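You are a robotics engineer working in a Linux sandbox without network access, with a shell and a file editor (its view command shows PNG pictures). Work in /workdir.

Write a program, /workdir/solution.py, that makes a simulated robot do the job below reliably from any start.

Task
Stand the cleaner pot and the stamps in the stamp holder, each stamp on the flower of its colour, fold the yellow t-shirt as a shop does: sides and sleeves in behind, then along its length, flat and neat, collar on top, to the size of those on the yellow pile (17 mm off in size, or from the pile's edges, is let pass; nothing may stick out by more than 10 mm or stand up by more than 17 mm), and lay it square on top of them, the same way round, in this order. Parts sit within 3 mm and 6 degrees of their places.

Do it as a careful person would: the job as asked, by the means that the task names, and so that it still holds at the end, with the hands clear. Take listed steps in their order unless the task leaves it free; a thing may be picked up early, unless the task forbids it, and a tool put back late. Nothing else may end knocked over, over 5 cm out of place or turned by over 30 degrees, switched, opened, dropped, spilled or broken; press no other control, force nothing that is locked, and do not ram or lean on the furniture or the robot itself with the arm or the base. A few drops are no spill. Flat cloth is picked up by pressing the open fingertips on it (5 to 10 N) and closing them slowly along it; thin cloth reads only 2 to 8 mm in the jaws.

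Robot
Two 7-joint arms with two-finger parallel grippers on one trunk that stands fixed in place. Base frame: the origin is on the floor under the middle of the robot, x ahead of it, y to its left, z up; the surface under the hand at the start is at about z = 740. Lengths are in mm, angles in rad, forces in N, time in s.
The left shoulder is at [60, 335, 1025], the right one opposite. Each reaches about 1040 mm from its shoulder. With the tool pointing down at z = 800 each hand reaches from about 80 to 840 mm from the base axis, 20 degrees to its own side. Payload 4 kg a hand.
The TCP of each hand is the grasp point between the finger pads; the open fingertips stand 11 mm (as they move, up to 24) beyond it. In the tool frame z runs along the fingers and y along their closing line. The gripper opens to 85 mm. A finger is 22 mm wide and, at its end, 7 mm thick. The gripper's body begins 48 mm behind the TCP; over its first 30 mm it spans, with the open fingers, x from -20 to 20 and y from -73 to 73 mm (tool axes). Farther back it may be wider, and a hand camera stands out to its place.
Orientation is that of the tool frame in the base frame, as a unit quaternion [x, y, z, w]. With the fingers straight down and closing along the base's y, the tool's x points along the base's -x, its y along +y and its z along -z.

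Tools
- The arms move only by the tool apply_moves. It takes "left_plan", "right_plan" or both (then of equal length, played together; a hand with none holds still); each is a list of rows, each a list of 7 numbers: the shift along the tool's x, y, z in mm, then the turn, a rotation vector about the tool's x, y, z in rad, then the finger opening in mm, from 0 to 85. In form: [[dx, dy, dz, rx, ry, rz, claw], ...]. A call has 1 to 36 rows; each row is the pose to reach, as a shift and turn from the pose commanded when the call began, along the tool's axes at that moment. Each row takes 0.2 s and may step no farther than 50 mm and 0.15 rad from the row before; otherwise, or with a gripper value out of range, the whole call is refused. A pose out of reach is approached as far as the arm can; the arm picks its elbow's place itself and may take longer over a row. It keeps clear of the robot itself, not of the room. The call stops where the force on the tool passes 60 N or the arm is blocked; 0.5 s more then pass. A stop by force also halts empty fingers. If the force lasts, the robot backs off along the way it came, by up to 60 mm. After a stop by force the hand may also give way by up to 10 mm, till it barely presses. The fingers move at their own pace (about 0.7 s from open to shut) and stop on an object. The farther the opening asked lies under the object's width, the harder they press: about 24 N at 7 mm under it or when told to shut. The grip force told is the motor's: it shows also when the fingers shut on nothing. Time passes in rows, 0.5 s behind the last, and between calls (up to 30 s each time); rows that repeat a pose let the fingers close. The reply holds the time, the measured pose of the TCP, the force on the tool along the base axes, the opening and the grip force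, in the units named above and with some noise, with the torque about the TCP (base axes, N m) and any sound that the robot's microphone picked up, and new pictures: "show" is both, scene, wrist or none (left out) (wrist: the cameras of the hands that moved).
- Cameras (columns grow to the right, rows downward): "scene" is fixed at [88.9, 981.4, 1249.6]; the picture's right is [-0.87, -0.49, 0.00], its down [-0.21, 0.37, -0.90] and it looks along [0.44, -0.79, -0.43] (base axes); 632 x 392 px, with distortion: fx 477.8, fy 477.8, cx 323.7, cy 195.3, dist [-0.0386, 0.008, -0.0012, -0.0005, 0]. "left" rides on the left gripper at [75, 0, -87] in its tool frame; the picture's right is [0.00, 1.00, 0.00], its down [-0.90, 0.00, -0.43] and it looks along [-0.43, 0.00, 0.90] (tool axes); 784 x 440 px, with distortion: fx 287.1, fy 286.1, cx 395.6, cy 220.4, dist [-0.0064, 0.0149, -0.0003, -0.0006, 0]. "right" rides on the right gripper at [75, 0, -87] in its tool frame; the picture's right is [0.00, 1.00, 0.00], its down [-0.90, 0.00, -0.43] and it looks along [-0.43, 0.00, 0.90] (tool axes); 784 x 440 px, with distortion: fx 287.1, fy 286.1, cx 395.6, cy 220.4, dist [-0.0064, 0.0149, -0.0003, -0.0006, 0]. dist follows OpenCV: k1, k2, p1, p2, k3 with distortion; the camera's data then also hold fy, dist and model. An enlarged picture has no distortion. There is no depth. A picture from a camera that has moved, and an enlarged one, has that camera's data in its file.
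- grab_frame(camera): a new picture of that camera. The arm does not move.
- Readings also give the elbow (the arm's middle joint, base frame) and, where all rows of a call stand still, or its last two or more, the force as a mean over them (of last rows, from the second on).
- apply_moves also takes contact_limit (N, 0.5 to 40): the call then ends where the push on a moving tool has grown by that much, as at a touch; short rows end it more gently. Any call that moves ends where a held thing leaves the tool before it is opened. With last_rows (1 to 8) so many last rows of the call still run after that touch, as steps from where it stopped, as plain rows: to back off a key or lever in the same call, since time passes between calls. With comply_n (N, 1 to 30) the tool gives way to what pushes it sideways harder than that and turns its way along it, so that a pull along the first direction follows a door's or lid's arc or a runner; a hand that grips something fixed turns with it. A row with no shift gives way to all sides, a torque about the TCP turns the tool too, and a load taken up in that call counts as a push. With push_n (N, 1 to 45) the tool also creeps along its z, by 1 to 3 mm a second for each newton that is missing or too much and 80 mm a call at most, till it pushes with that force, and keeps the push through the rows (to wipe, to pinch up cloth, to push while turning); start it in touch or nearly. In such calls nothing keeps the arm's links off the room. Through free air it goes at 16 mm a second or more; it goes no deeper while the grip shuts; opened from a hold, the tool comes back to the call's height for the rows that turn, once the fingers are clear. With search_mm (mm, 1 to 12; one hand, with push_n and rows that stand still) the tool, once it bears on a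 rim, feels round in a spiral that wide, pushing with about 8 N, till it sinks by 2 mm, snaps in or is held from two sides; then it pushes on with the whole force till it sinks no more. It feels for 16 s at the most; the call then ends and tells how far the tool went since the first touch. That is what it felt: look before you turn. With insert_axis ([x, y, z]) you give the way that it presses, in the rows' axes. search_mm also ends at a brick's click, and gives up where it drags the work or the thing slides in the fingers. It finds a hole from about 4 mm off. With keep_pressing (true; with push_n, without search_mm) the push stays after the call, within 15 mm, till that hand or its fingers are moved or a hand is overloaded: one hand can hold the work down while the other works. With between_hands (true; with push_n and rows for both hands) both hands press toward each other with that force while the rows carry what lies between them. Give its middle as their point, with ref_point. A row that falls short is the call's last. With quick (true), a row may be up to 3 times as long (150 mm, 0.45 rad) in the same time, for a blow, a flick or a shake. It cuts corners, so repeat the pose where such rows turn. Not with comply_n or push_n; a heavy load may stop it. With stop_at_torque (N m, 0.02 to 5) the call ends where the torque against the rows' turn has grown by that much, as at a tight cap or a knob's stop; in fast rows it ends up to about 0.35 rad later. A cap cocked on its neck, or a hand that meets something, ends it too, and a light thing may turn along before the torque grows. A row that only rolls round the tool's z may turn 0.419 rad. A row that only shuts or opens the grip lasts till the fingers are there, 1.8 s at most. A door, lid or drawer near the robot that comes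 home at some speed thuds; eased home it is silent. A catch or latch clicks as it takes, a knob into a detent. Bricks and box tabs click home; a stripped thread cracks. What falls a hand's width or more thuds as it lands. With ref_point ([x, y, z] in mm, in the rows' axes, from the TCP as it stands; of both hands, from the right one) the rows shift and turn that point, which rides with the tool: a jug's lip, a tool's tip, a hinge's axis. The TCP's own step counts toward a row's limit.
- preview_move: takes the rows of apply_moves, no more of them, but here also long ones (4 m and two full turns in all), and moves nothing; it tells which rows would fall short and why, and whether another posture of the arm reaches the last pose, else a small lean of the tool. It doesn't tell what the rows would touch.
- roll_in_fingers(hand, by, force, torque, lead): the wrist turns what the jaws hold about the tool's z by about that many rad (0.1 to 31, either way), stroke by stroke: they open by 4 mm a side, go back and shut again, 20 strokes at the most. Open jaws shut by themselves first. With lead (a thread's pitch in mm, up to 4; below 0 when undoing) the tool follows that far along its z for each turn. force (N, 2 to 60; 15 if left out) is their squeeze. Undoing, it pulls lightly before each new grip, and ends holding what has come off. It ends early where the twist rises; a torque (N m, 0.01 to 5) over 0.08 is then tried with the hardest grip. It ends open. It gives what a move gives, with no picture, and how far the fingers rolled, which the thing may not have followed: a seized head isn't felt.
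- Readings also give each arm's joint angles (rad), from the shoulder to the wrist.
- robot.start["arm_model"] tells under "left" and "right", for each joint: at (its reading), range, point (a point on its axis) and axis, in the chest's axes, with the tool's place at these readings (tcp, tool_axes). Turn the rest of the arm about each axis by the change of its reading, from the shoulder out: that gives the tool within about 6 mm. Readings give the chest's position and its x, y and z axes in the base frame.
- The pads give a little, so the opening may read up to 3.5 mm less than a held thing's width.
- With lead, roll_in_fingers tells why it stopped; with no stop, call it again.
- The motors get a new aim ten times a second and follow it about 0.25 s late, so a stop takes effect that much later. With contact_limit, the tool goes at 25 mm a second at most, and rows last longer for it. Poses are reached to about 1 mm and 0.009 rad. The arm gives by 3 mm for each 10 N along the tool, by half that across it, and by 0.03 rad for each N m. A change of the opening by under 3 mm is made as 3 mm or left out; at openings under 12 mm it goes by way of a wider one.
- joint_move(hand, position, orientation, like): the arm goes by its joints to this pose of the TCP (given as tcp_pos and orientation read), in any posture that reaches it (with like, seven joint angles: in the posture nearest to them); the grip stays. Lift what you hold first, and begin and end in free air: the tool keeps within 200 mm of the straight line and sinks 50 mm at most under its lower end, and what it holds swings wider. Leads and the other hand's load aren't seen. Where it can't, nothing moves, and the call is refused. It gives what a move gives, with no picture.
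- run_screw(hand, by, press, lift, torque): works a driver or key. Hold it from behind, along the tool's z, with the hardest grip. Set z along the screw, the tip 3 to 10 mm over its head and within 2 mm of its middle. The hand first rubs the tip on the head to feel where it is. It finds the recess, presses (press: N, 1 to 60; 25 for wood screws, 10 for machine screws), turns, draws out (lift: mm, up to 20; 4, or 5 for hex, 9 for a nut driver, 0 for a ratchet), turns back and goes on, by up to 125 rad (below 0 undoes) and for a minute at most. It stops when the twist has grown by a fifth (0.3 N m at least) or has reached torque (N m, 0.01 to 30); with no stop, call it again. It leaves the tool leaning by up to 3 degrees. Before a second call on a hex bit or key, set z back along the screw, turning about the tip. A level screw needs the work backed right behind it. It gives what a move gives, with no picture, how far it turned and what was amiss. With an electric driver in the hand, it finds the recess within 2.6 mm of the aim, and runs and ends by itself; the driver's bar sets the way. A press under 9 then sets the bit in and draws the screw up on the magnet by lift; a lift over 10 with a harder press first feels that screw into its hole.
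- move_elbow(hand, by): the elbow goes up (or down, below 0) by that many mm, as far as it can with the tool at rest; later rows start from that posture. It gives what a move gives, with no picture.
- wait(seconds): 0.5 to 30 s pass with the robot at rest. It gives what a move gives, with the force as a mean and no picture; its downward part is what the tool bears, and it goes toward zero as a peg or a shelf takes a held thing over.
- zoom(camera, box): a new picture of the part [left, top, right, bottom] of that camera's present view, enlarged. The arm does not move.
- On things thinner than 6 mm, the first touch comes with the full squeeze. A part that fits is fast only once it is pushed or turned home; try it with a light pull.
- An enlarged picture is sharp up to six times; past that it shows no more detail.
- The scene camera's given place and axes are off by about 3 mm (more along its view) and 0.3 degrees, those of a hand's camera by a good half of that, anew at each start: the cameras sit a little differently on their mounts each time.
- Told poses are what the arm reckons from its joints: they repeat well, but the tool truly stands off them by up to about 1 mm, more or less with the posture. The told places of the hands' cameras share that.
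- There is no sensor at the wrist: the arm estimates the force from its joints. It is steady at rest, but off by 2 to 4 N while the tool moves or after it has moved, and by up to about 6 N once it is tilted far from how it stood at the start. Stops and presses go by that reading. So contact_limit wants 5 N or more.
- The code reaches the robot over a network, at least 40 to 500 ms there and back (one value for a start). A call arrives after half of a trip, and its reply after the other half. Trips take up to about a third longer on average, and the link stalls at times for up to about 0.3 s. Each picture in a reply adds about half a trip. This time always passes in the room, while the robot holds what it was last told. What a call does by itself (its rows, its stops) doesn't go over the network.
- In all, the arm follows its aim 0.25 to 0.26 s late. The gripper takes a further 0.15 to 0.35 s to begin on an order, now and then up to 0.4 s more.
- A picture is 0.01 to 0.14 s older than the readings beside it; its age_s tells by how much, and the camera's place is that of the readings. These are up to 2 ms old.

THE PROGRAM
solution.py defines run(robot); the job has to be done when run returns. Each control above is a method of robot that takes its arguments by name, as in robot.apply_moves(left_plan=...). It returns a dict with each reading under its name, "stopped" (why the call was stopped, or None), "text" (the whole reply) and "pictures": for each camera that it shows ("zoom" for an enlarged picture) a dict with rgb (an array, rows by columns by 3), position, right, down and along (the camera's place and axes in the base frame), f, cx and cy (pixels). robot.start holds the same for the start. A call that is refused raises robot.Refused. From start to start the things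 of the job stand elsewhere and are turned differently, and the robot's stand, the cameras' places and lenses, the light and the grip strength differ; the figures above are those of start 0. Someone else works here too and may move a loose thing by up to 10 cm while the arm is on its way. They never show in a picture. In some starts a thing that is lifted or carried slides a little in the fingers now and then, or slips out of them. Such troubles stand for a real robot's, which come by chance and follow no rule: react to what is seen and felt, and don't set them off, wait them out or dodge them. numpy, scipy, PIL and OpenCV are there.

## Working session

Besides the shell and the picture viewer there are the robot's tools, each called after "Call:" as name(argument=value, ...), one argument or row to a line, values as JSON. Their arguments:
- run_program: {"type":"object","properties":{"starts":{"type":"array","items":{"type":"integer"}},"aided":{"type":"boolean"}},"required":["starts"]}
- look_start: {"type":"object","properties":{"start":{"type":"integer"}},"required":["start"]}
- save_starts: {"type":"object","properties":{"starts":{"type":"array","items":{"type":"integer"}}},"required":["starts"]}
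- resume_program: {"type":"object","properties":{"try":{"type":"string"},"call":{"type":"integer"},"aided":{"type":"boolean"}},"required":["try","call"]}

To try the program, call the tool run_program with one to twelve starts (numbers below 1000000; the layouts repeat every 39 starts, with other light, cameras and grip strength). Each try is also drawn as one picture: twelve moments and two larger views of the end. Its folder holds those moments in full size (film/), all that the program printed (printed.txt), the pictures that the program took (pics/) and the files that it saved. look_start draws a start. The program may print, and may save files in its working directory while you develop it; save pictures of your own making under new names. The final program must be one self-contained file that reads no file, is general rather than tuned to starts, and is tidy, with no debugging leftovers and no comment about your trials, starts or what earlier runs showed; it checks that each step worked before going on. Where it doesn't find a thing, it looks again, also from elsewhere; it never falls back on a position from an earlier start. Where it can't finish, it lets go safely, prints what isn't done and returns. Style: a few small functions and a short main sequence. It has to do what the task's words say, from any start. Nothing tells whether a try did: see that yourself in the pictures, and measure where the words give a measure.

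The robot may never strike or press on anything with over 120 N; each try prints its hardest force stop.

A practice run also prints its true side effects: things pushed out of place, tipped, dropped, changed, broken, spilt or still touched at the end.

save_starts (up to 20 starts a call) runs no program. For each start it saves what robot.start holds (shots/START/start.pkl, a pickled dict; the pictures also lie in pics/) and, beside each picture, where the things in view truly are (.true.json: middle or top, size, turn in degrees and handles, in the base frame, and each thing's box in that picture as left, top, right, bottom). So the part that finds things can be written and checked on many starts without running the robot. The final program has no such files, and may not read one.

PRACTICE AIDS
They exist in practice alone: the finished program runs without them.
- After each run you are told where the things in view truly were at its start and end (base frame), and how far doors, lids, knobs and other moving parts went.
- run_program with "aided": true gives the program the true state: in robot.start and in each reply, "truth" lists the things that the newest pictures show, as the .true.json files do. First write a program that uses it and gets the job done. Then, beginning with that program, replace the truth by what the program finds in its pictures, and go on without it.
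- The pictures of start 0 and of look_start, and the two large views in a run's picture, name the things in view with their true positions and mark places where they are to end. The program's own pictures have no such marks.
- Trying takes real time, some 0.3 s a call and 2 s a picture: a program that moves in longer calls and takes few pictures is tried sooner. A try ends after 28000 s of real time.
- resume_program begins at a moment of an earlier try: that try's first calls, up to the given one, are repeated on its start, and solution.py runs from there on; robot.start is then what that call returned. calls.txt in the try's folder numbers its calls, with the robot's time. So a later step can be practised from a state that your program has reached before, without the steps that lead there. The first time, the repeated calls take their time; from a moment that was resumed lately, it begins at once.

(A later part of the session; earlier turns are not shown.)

View /workdir/viz/o.png

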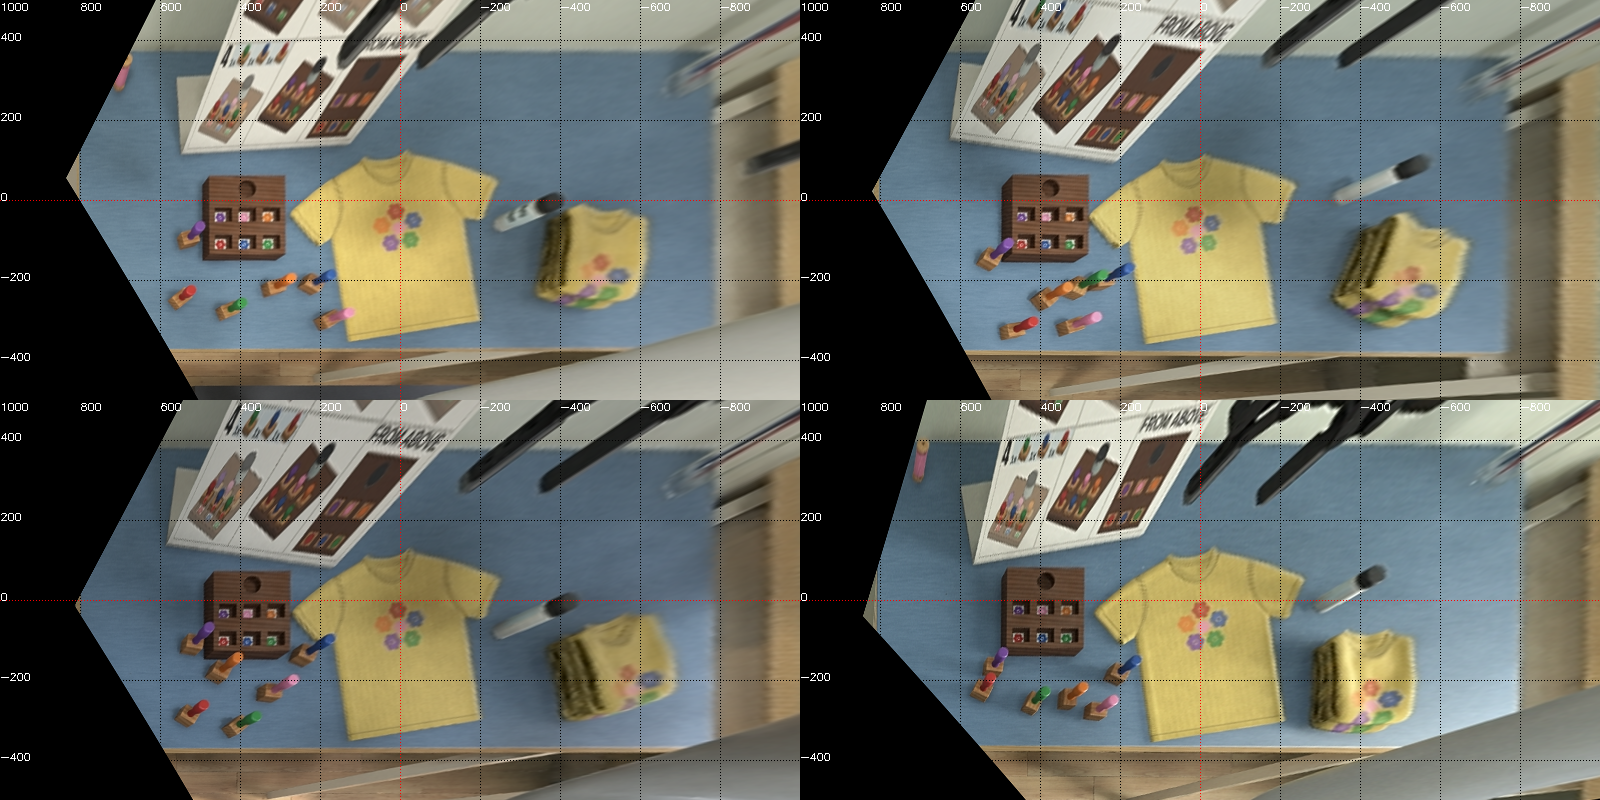

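```bash
cd /workdir && ls && ls dev runs && cat dev/base.py && nproc && free -g
```

```text
__pycache__
dev
pics
runs
shots
solution.py
start0
viz
dev:
base.py
common.py
e1.py
e2.py
e3.py
e4.py
layouts.json
log.txt
piles.py
plan0.py
sheet.py

runs:
002_start1
004_start5
005_start5
006_start5
007_start5
008_start0
008_start13
009_start0
009_start13
009_start32
009_start34
009_start4
009_start8
import time
import cv2
import numpy as np
from scipy.spatial.transform import Rotation, Slerp

HANDS = ("left", "right")
DOWN = Rotation.from_quat([0, 1, 0, 0])


def aim(yaw=0.0, lean=0.0, roll=0.0):
    """Tool orientation: fingers down, turned by yaw, leaning forward about the closing line (degrees)."""
    return Rotation.from_euler("ZYX", [yaw, -lean, roll], degrees=True) * DOWN


class Rig:
    def __init__(self, robot):
        self.robot = robot
        self.last = robot.start
        self.claw = {h: float(np.clip(robot.start[h + "_width"], 0, 85)) for h in HANDS}
        self.read = dict(robot.start)

    def take(self, reply):
        self.last = reply
        self.read.update(reply)
        return reply

    def pos(self, hand):
        return np.array(self.read[hand + "_tcp_pos"], float)

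    def rot(self, hand):
        return Rotation.from_quat(self.read[hand + "_orientation"])

    def force(self, hand):
        return np.array(self.read[hand + "_ft_force"], float)

    def width(self, hand):
        return self.read[hand + "_width"]

    def play(self, tracks, **kw):
        n = max(len(t) for t in tracks.values())
        for a in range(0, n, 36):
            plans = {}
            for h, t in tracks.items():
                t = t + [t[-1]] * (n - len(t))
                p0, r0 = self.pos(h), self.rot(h).inv()
                plans[h + "_plan"] = [[*map(float, r0.apply(p - p0)), *map(float, (r0 * r).as_rotvec()), float(c)] for p, r, c in t[a:a + 36]]
                self.claw[h] = t[a:a + 36][-1][2]
            self.take(self.robot.apply_moves(**plans, **kw))
            if self.last["stopped"]:
                print("stopped", self.last["stopped"])
                break
            if "out of reach" in self.last["text"]:
                print([l for l in self.last["text"].split("\n") if "out of reach" in l])
                break
        return self.last

    def go(self, step=45.0, turn=0.13, hold=0, **kw):
        """kw: left=[(p, r, claw), ...], right=[...] waypoints."""
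        ways = {h: kw.pop(h) for h in HANDS if h in kw}
        ways = {h: ([w] if isinstance(w, tuple) else w) for h, w in ways.items()}
        cur = {h: (self.pos(h), self.rot(h), self.claw[h]) for h in ways}
        tracks = {h: [] for h in ways}
        for i in range(max(len(w) for w in ways.values())):
            nxt = {}
            for h, w in ways.items():
                t = tuple(w[min(i, len(w) - 1)]) + (None, None)
                nxt[h] = tuple(c if v is None else v for v, c in zip(t, cur[h]))
            n = max(1, *(int(np.ceil(max(np.linalg.norm(np.asarray(nxt[h][0]) - cur[h][0]) / step, (cur[h][1].inv() * nxt[h][1]).magnitude() / turn))) for h in ways))
            for h in ways:
                (p0, r0, c0), (p1, r1, c1) = cur[h], nxt[h]
                p1 = np.asarray(p1, float)
                dr = (r0.inv() * r1).as_rotvec()
                tracks[h] += [(p0 + (p1 - p0) * k / n, r0 * Rotation.from_rotvec(dr * k / n), c1) for k in range(1, n + 1)]
                cur[h] = (p1, r1, c1)
        for h in ways:
            tracks[h] += [tracks[h][-1]] * hold
        return self.play(tracks, **kw)


def project(cam, pts):
    d = np.asarray(pts, float) - cam["position"]
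    z = np.maximum(d @ cam["along"], 1e-3)
    x, y = d @ cam["right"] / z, d @ cam["down"] / z
    k1, k2, p1, p2, k3 = cam.get("dist", np.zeros(5))
    r2 = np.minimum(x * x + y * y, 4.0)
    s = 1 + r2 * (k1 + r2 * (k2 + r2 * k3))
    return np.stack([cam["cx"] + cam["f"] * (x * s + 2 * p1 * x * y + p2 * (r2 + 2 * x * x)),
                     cam["cy"] + cam.get("fy", cam["f"]) * (y * s + p1 * (r2 + 2 * y * y) + 2 * p2 * x * y)], -1)


def snap(g, c, r=300):
    cam = g.robot.start["pictures"]["scene"]
    m = project(cam, c); k = r * cam["f"] / np.linalg.norm(np.asarray(c) - cam["position"])
    h, w = cam["rgb"].shape[:2]
    box = [int(max(0, m[0] - k)), int(max(0, m[1] - k * .62)), int(min(w, m[0] + k)), int(min(h, m[1] + k * .62))]
    g.robot.zoom(camera="scene", box=box)


def say(g, tag):
    print(f"{tag} t={g.read['time']} real={time.time()-T0:.0f}", *(f"{h[0]}: {g.pos(h)} f{g.force(h)} w{g.width(h)}" for h in HANDS), *[l[:110] for l in g.last['text'].split('\n') if ': [' not in l[:60] and 'width' not in l and 'finger_force' not in l and not l.startswith('time') and 'was asked' not in l and 'changed by' not in l], flush=True)


def shirt_truth(rep):
    t = [t for t in rep["truth"] if t["name"] == "yellow t-shirt"]
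    return t[0] if t else None

T0 = time.time()

from scipy.optimize import least_squares


class Arm:
    def __init__(self, start, hand):
        m = start["arm_model"][hand]
        self.side = 1 if hand == "left" else -1
        self.at, self.limit = np.array(m["at"]), np.array(m["range"])
        self.point, self.axis = np.array(m["point"]) + start["chest position"], np.array(m["axis"])
        self.tcp, self.axes = np.array(m["tcp"]) + start["chest position"], np.array(m["tool_axes"]).T

    def forward(self, q):
        turns = Rotation.from_rotvec(self.axis * (q - self.at)[:, None]).as_matrix()
        r, t, joints = np.eye(3), np.zeros(3), []
        for turn, p in zip(turns, self.point):
            joints.append(r @ p + t)
            t = t + r @ (p - turn @ p)
            r = r @ turn
        return r @ self.tcp + t, r @ self.axes, np.array(joints)

    def solve(self, p, r, swivel=10.0, seed=None):
        want = r.as_matrix()
        wrist = p - 309 * want[:, 2] - self.point[1]
        along = wrist / np.linalg.norm(wrist)
        out = np.cross([0, 0, 1], along) * self.side
        out /= np.linalg.norm(out)
        up = np.cross(along, out) * self.side
        normal = out * np.cos(np.radians(swivel)) - up * np.sin(np.radians(swivel))

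        def miss(q):
            tcp, axes, joints = self.forward(q)
            return np.r_[tcp - p, 200 * (axes - want).ravel(), 0.03 * (joints[3] - joints[1]) @ normal]
        az = np.arctan2(wrist[1], wrist[0])
        seeds = [seed] if seed is not None else [[-az * self.side, .7, 0, 1.2, 0, 1.2, j] for j in (-2, 0, 2)]
        lo, hi = self.limit[:, 0] + .06, self.limit[:, 1] - .06
        lo[3] = 0.25
        best = min((least_squares(miss, np.clip(s, lo + 1e-3, hi - 1e-3), bounds=(lo, hi), max_nfev=40) for s in seeds), key=lambda f: f.cost)
        return best.x, float(np.linalg.norm(best.fun[:12]))


def jump(g, hand, p, r, swivel=10.0):
    q, miss = Arm(g.robot.start if "arm_model" in g.robot.start else START, hand).solve(np.asarray(p, float), r, swivel)
    if miss > 1: print("jump", hand, np.round(q, 2), round(miss, 1))
    return g.take(g.robot.joint_move(hand=hand, position=[float(x) for x in p], orientation=[float(x) for x in r.as_quat()], like=[float(x) for x in q]))

Z = np.array([0, 0, 1.])
def heading(a): return np.array([np.cos(np.radians(a)), np.sin(np.radians(a)), 0])
def tip(p, r, claw=None): return (np.asarray(p, float) - 24 * r.apply(Z), r, claw)
def ease(t): t = np.clip(t, 0, 1); return t * t * (3 - 2 * t)
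def st(rep, tag):
    t = shirt_truth(rep)
    if t: print(tag, 'top', t['top_z'], 'c', t['corners'], 'own', t['own_corners'], 'neck', t.get('neck'), t['lies_open'])
import sys, io
_p = print
_log = open('log.txt', 'w')
def print(*a, **k):
    k.pop('flush', None); _p(*a, file=_log, **k); _log.flush()


SHOULDER = {"left": np.array([60, 335, 1025.]), "right": np.array([60, -335, 1025.])}


def strain(hand, p, r):
    """How far a fingertip pose lies beyond the comfortable reach (positive = beyond)."""
    z = r.apply(Z)
    w = p - 333 * z - SHOULDER[hand]
    d = np.linalg.norm(w)
    if d > 715:
        return d - 715
    along = w / d
    up = Z - along * along[2]; up /= np.linalg.norm(up)
    a = np.arccos(np.clip((d * d + 314.3 ** 2 - 420.8 ** 2) / (2 * d * 314.3), -1, 1))
    fore = along * np.cos(a) - up * np.sin(a)
    return max(d - 715, 300 * (np.arccos(np.clip(fore @ z, -1, 1)) - 1.9))


def eased(hand, p, r, claw=None):
    p = np.asarray(p, float)
    out = (p - SHOULDER[hand]) * [1, 1, 0]
    axis = np.cross(out / np.linalg.norm(out), Z)
    for a in np.arange(0, 70, 0.5):
        q = Rotation.from_rotvec(axis * np.radians(a)) * r
        if strain(hand, p, q) <= 0:
            break
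    return tip(p, q, claw)


def smooth(g, tracks, **kw):
    """Plays waypoint lists, splitting rows that step too far."""
    return g.go(step=48, turn=0.14, **tracks, **kw)
2
               total        used        free      shared  buff/cache   available
Mem:               3           0           3           0           0           3
Swap:              0           0           0
```

```bash
cd /workdir && cat dev/e4.py && cat dev/common.py && cat dev/sheet.py && cat dev/layouts.json
```

```text
def pinch(g, tgt, w=28, mode=0):
    g.go(**{h: [tip(p + 45 * Z, r, w), tip(p + 12 * Z, r, w)] for h, (p, r) in tgt.items()})
    g.go(**{h: tip(p - 10 * Z, r, w) for h, (p, r) in tgt.items()}, step=4, contact_limit=5); say(g, 'touch')
    plans = {}
    cl = list(np.linspace(w, 0, 7))[1:] + [0, 0]
    for h in tgt:
        d = g.rot(h).inv().apply(-Z)
        if mode == 0:
            plans[h + '_plan'] = [[*map(float, d * (1.5 + .2 * i) + [.8 * (i % 2), 0, 0]), 0, 0, 0, float(c)] for i, c in enumerate([w] + cl)]
        else:
            plans[h + '_plan'] = [[0, 0, 0, 0, 0, 0, float(c)] for c in [w, w] + cl]
        g.claw[h] = 0
    g.take(g.robot.apply_moves(**plans, **(dict(push_n=7) if mode else {}))); say(g, 'pinch')

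def letgo(g, hands, w=18):
    smooth(g, {h: [(g.pos(h) - k * g.rot(h).apply(Z), g.rot(h), w) for k in (0.5, 1.5, 3, 10, 25, 60, 100)] for h in hands})

def steps(n): return np.arange(1, n + 1) / n

VAR = {(576, 1, 707): 1, (626, 1, 876): 2, (626, -99, 792): 3, (526, 1, 791): 4, (526, -99, 750): 5, (576, 1, 804): 6}
def run(robot):
    g = Rig(robot)
    tr = shirt_truth(robot.start); xs, ys = tr['centre'][:2]
    var = VAR[xs, ys, [t for t in robot.start['truth'] if 'pot' in t['name']][0]['centre'][0]]
    mode = var % 2; D = (0, 30, 60)[var % 3]
    print('var', var, 'mode', mode, 'D', D)
    c = np.array(tr['own_corners'])
    o = (c[0] + c[1]) / 2; o[2] = 740
    v = c[0] - c[1]; a0 = np.degrees(np.arctan2(v[1], v[0])) - 90; u, v = heading(a0), heading(a0 + 90)
    S = lambda a, b, z=0: o + a * u + b * v + z * Z
    A = Arm(robot.start, 'left')
    ps, ph = S(398, 92), S(22, 92)
    lam = next(l for l in range(10, 60, 5) if A.solve(*tip(ps + 30 * Z, aim(a0 + 180, -l))[:2])[1] < 1)
    rl, rr = aim(a0 + 180, -lam), aim(a0 + 180, 0)
    jump(g, 'right', *eased('right', [xs - 120, ys - 370, 1000], aim(180, -25))[:2], 20)
    pile = max((t for t in robot.grab_frame(camera='right')['truth'] if 'folded' in t['name']), key=lambda t: t['centre'][2]); print(pile)
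    pc = np.r_[pile['centre'][:2], 782]; pa = pile['yaw'] + 90
    jump(g, 'left', *tip(ps + 150 * Z - 60 * u, rl)[:2], 20)
    pinch(g, dict(left=(ps, rl), right=(ph, rr)), mode=mode)
    xf = min(520, xs - 50); yc = ys + 25; L = 378; tilt = 35
    def both(c, a, h, lean, roll):
        return dict(left=eased('left', np.r_[c[:2], 740 + h] + L / 2 * heading(a), aim(a + 180, -lean, roll), 0), right=eased('right', np.r_[c[:2], 740 + h] - L / 2 * heading(a), aim(a + 180, 0, roll), 0))
    def path(ws, **k):
        return smooth(g, {h: [w[h] for w in ws] for h in ws[0]}, **k)
    c0 = (ps + ph) / 2; c1 = np.array([xf + 26 - D, yc, 0])
    path([both(c0 + (c1 - c0) * ease((t - .1) / .8), a0 + (90 - a0) * ease((t - .25) / .75), 3 + 350 * ease(t / .8), lam * (1 - ease((t - .1) / .9)), tilt * ease(t / .7)) for t in steps(20)]); say(g, 'lift')
    at = lambda x, h, roll=tilt: both(np.array([xf + x, yc]), 90, h, 0, roll)
    path([at(30 - D, 340)] + [at(30 - D + (D + 40) * t, 336 - 40 * t) for t in steps(4)] + [at(70 + 114 * t, 296 - 116 * t) for t in steps(6)]); say(g, 'out')
    snap(g, [xf + 90, yc, 800], 300)
    path([at(180, 166)] + [at(180 - 180 * t, 166 - 154 * t) for t in steps(9)]); say(g, 'back')
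    letgo(g, HANDS, 16)
    g.go(left=eased('left', [xf - 100, yc + 120, 900], aim(200, -25), 36), right=eased('right', [xf + 90, yc - 50, 960], aim(230, -20), 85))
    r = robot.grab_frame(camera='right'); st(r, 'sides'); say(g, 'sides')
    tr = shirt_truth(r); cs = np.array(tr['corners'])
    xn, xr = np.sort(cs[:, 0])[:2].mean(), np.sort(cs[:, 0])[2:].mean(); ym = np.array(tr['own_corners'])[:2, 1].mean() + 212
    P = lambda a, b, z=0: pc + a * heading(pa) + b * heading(pa + 90) + z * Z
    def view(c, a, tag):
        snap(g, c, 220)
        g.go(right=eased('right', np.r_[c[:2], c[2] + 170] - 20 * heading(a), aim(a + 180, -15), 85))
        st(robot.grab_frame(camera='right'), tag); say(g, tag)
    park = lambda: g.go(left=eased('left', [330, 200, 1100], aim(180, -30), 36))
    if var in (1, 5):
        park()
        pm = np.array([(xn + xr) / 2, ym, 740]); r0 = aim(180, 0)
        g.go(right=tip(pm + 100 * Z, r0, 36))
        pinch(g, dict(right=(pm, r0)), 36, mode)
        if var == 1: e, a, lo = np.array([xf - 60, ys - 20, 740]), 0, 0
        else: e, a, lo = P(-100, 0), pa, 42
        s = e + 225 * heading(a) + 240 * Z
        smooth(g, dict(right=[eased('right', pm + (s - pm) * [1, 1, 0] * ease((t - .35) / .65) + Z * (3 + (s - pm)[2] * ease(t / .6)), aim(180 + (a - 90) * ease((t - .35) / .65), 0, -35 * ease((t - .35) / .65)), 0) for t in steps(24)]))
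        snap(g, s - 100 * Z, 260)
        smooth(g, dict(right=[eased('right', e + 225 * (1 - t) * heading(a) + (18 + 212 * max(0, 1 - t * 1.05)) * Z, aim(90 + a, 0, -35), 0) for t in steps(14)])); say(g, 'laid')
        letgo(g, ['right']); view(e + 100 * heading(a), a, 'end')
        return
    W = xr - xn - 44
    pm = np.array([(xn + xr) / 2, ym, 740])
    def two(c, a, roll):
        return dict(left=eased('left', c + W / 2 * heading(a + 90), aim(a + 90, -25, roll), 0), right=eased('right', c - W / 2 * heading(a + 90), aim(a + 90, 0, roll), 0))
    pinch(g, dict(left=(pm - [W / 2, 0, 0], aim(180, -25)), right=(pm + [W / 2, 0, 0], aim(180, 0))), 36, mode)
    if var == 6: e, a = P(-100, 0), pa
    else: e, a = np.array([xf - 60, ys - 20, 740]), 0
    s = e + 225 * heading(a) + 240 * Z
    path([two(pm + (s - pm) * [1, 1, 0] * ease((t - .35) / .65) + Z * (3 + (s - pm)[2] * ease(t / .6)), 90 + (a - 90) * ease((t - .35) / .65), -35 * ease((t - .35) / .65)) for t in steps(22)]); say(g, 'hang')
    snap(g, s - 100 * Z, 260)
    path([two(e + 225 * (1 - t) * heading(a) + (18 + 212 * max(0, 1 - t * 1.05)) * Z, a, -35) for t in steps(13)]); say(g, 'laid')
    letgo(g, ['left'] if var == 3 else HANDS); park()
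    if var == 3: snap(g, e + [100, 0, 0], 220)
    else: view(e + 100 * heading(a), a, 'folded')
    if var == 6: return
    b = 0 if var == 4 else -W / 2
    if var != 3:
        pinch(g, dict(right=(e + [-2, b, 4], aim(90, 0, -15))), 50, mode)
    p0 = g.pos('right') + 24 * g.rot('right').apply(Z)
    e = P(-100, b); d = P(5, 0) - e; d /= np.linalg.norm(d); H = 225 if b == 0 else 262
    s = e + H * d + (H + 15) * Z
    smooth(g, dict(right=[eased('right', p0 + (s - p0) * [1, 1, 0] * ease((t - .1) / .9) + Z * (s - p0)[2] * ease(t / .55), aim(90 + pa * t, 0, -15 - 20 * ease(t * 3) if var != 3 else -35), 0) for t in steps(22)])); say(g, 'hang1')
    snap(g, s - 100 * Z, 260)
    smooth(g, dict(right=[eased('right', e + H * (1 - t) * d + (18 + (H - 13) * max(0, 1 - t * 1.05)) * Z, aim(90 + pa, 0, -35), 0) for t in steps(14)])); say(g, 'laid')
    letgo(g, ['right']); view(pc, pa, 'end')
import pickle, json, numpy as np, cv2
def load(s):
    d=pickle.load(open(f'/workdir/shots/{s}/start.pkl','rb'))
    T={}
    for c in ('scene','left','right'):
        for t in json.load(open(f'/workdir/shots/{s}/pics/000_{c}.true.json'))['things']:
            T[t['name']]=t
    return d,T
def save(name,rgb):
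    cv2.imwrite('/workdir/viz/'+name,rgb[...,::-1])
def pic(path):
    p=json.load(open(path+'.json'))
    p={k:(np.array(v,float) if isinstance(v,list) else v) for k,v in p.items()}
    p['rgb']=cv2.imread(path+'.png')[...,::-1].copy()
    return p
def project(p,X):
    d=np.asarray(X,float)-p['position']
    z=d@p['along']; x=d@p['right']/z; y=d@p['down']/z
    k1,k2,p1,p2,k3=p.get('dist',np.zeros(5)); r2=x*x+y*y
    s=1+r2*(k1+r2*(k2+r2*k3))
    return np.stack([p['cx']+p['f']*(x*s+2*p1*x*y+p2*(r2+2*x*x)),p['cy']+p.get('fy',p['f'])*(y*s+p1*(r2+2*y*y)+2*p2*x*y)],-1)
def ortho(p,c,ang,half,z,res=1.0,grid=50):
    a=np.radians(ang); u=np.array([np.cos(a),np.sin(a),0]); v=np.array([-np.sin(a),np.cos(a),0])
    U,V=np.meshgrid(np.arange(half[0],-half[0],-res),np.arange(half[1],-half[1],-res),indexing='ij')
    X=np.array([c[0],c[1],z])+U[...,None]*u+V[...,None]*v
    m=project(p,X).astype(np.float32)
    im=cv2.remap(p['rgb'],m[...,0],m[...,1],cv2.INTER_CUBIC)
    if grid:
        for k in range(-int(half[0]//grid),int(half[0]//grid)+1):
            r=int(round((half[0]-k*grid)/res)); 
            if r<im.shape[0]: im[r,::3]=(255,0,0) if k==0 else 0
            cv2.putText(im,str(k*grid),(0,r),0,.35,(255,255,255))
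        for k in range(-int(half[1]//grid),int(half[1]//grid)+1):
            r=int(round((half[1]-k*grid)/res))
            if r<im.shape[1]: im[::3,r]=(255,0,0) if k==0 else 0
            cv2.putText(im,str(k*grid),(r,10),0,.35,(255,255,255))
    return im
import sys,glob,cv2,numpy as np,os
def sheet(files,out,cols=3,w=632):
    ims=[]
    for f in files:
        im=cv2.imread(f); h=int(w*.62)
        s=min(w/im.shape[1],h/im.shape[0]); im=cv2.resize(im,None,fx=s,fy=s,interpolation=cv2.INTER_AREA)
        c=np.zeros((h,w,3),np.uint8); c[:im.shape[0],:im.shape[1]]=im[:h,:w]
        cv2.putText(c,f.split('/')[-3][:12]+' '+os.path.basename(f)[:-4],(4,14),0,.5,(0,0,255),1); ims.append(c)
    while len(ims)%cols: ims.append(np.zeros_like(ims[0]))
    cv2.imwrite(out,np.vstack([np.hstack(ims[i:i+cols]) for i in range(0,len(ims),cols)]))
if __name__=='__main__':
    run=sorted(glob.glob('/workdir/runs/*'))[-1] if sys.argv[1]=='last' else glob.glob('/workdir/runs/'+sys.argv[1]+'*')[0]
    pat=sys.argv[2] if len(sys.argv)>2 else ''
    fs=[f for f in sorted(glob.glob(run+'/pics/*.png')) if not os.path.basename(f).startswith('000') and any(p in os.path.basename(f) for p in pat.split(','))]
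    if len(sys.argv)>3: fs=eval('fs['+sys.argv[3]+']')
    sheet(fs,'/workdir/viz/s.png',int(sys.argv[4]) if len(sys.argv)>4 else 3,int(sys.argv[5]) if len(sys.argv)>5 else 500)
    print(run,len(fs))
{"0": [576, 1, 485, -418], "1": [626, 51, 545, -298], "2": [526, -99, 488, -447], "3": [576, -99, 490, -517], "4": [626, -99, 574, -442], "5": [526, 51, 407, -275], "6": [576, -99, 509, -518], "7": [526, 1, 488, -373], "8": [526, 1, 403, -313], "9": [569, 41, 442, -291], "10": [526, -49, 462, -445], "11": [576, -99, 476, -469], "12": [676, -149, 605, -569], "13": [626, 1, 586, -319], "14": [626, -49, 515, -482], "15": [626, -49, 530, -415], "16": [576, -99, 482, -508], "17": [576, -99, 523, -507], "18": [676, 1, 576, -323], "19": [676, -49, 561, -413], "20": [676, 1, 626, -367], "21": [576, -99, 519, -487], "22": [514, -46, 417, -421], "23": [726, -149, 632, -521], "24": [676, -99, 622, -499], "25": [618, -34, 541, -377], "26": [526, -149, 451, -473], "27": [626, -149, 565, -546], "28": [676, -49, 567, -478], "29": [526, -49, 424, -447], "30": [662, -113, 582, -441], "31": [576, 1, 494, -331], "32": [576, 1, 471, -405], "33": [626, -49, 552, -497], "34": [526, -99, 485, -417], "35": [626, -149, 561, -585], "36": [626, -149, 589, -511], "37": [676, 51, 544, -310], "38": [576, 51, 449, -335]}
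```

View /workdir/start0/pics/000_scene.png

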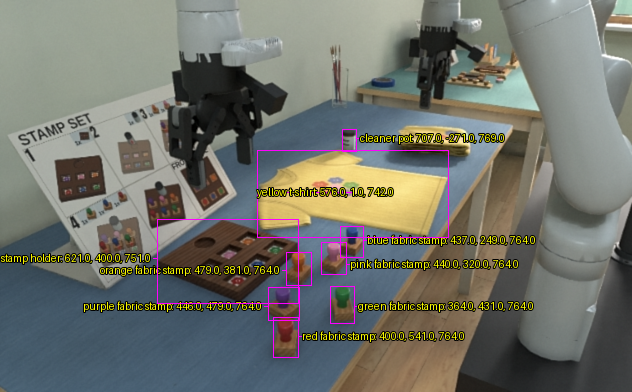

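```bash
cd /workdir && ls runs/009_start0/pics runs/009_start8/pics && python3 dev/sheet.py 009_start0 '' ':' 3 520
```

```text
runs/009_start0/pics:
000_left.json
000_left.png
000_right.json
000_right.png
000_scene.json
000_scene.png
003_right.json
003_right.png
014_zoom.json
014_zoom.png
020_right.json
020_right.png
030_zoom.json
030_zoom.png
034_zoom.json
034_zoom.png
036_right.json
036_right.png

runs/009_start8/pics:
000_left.json
000_left.png
000_right.json
000_right.png
000_scene.json
000_scene.png
003_right.json
003_right.png
014_zoom.json
014_zoom.png
020_right.json
020_right.png
028_zoom.json
028_zoom.png
033_zoom.json
033_zoom.png
036_right.json
036_right.png
043_zoom.json
043_zoom.png
046_zoom.json
046_zoom.png
049_right.json
049_right.png
/workdir/runs/009_start0 6
```

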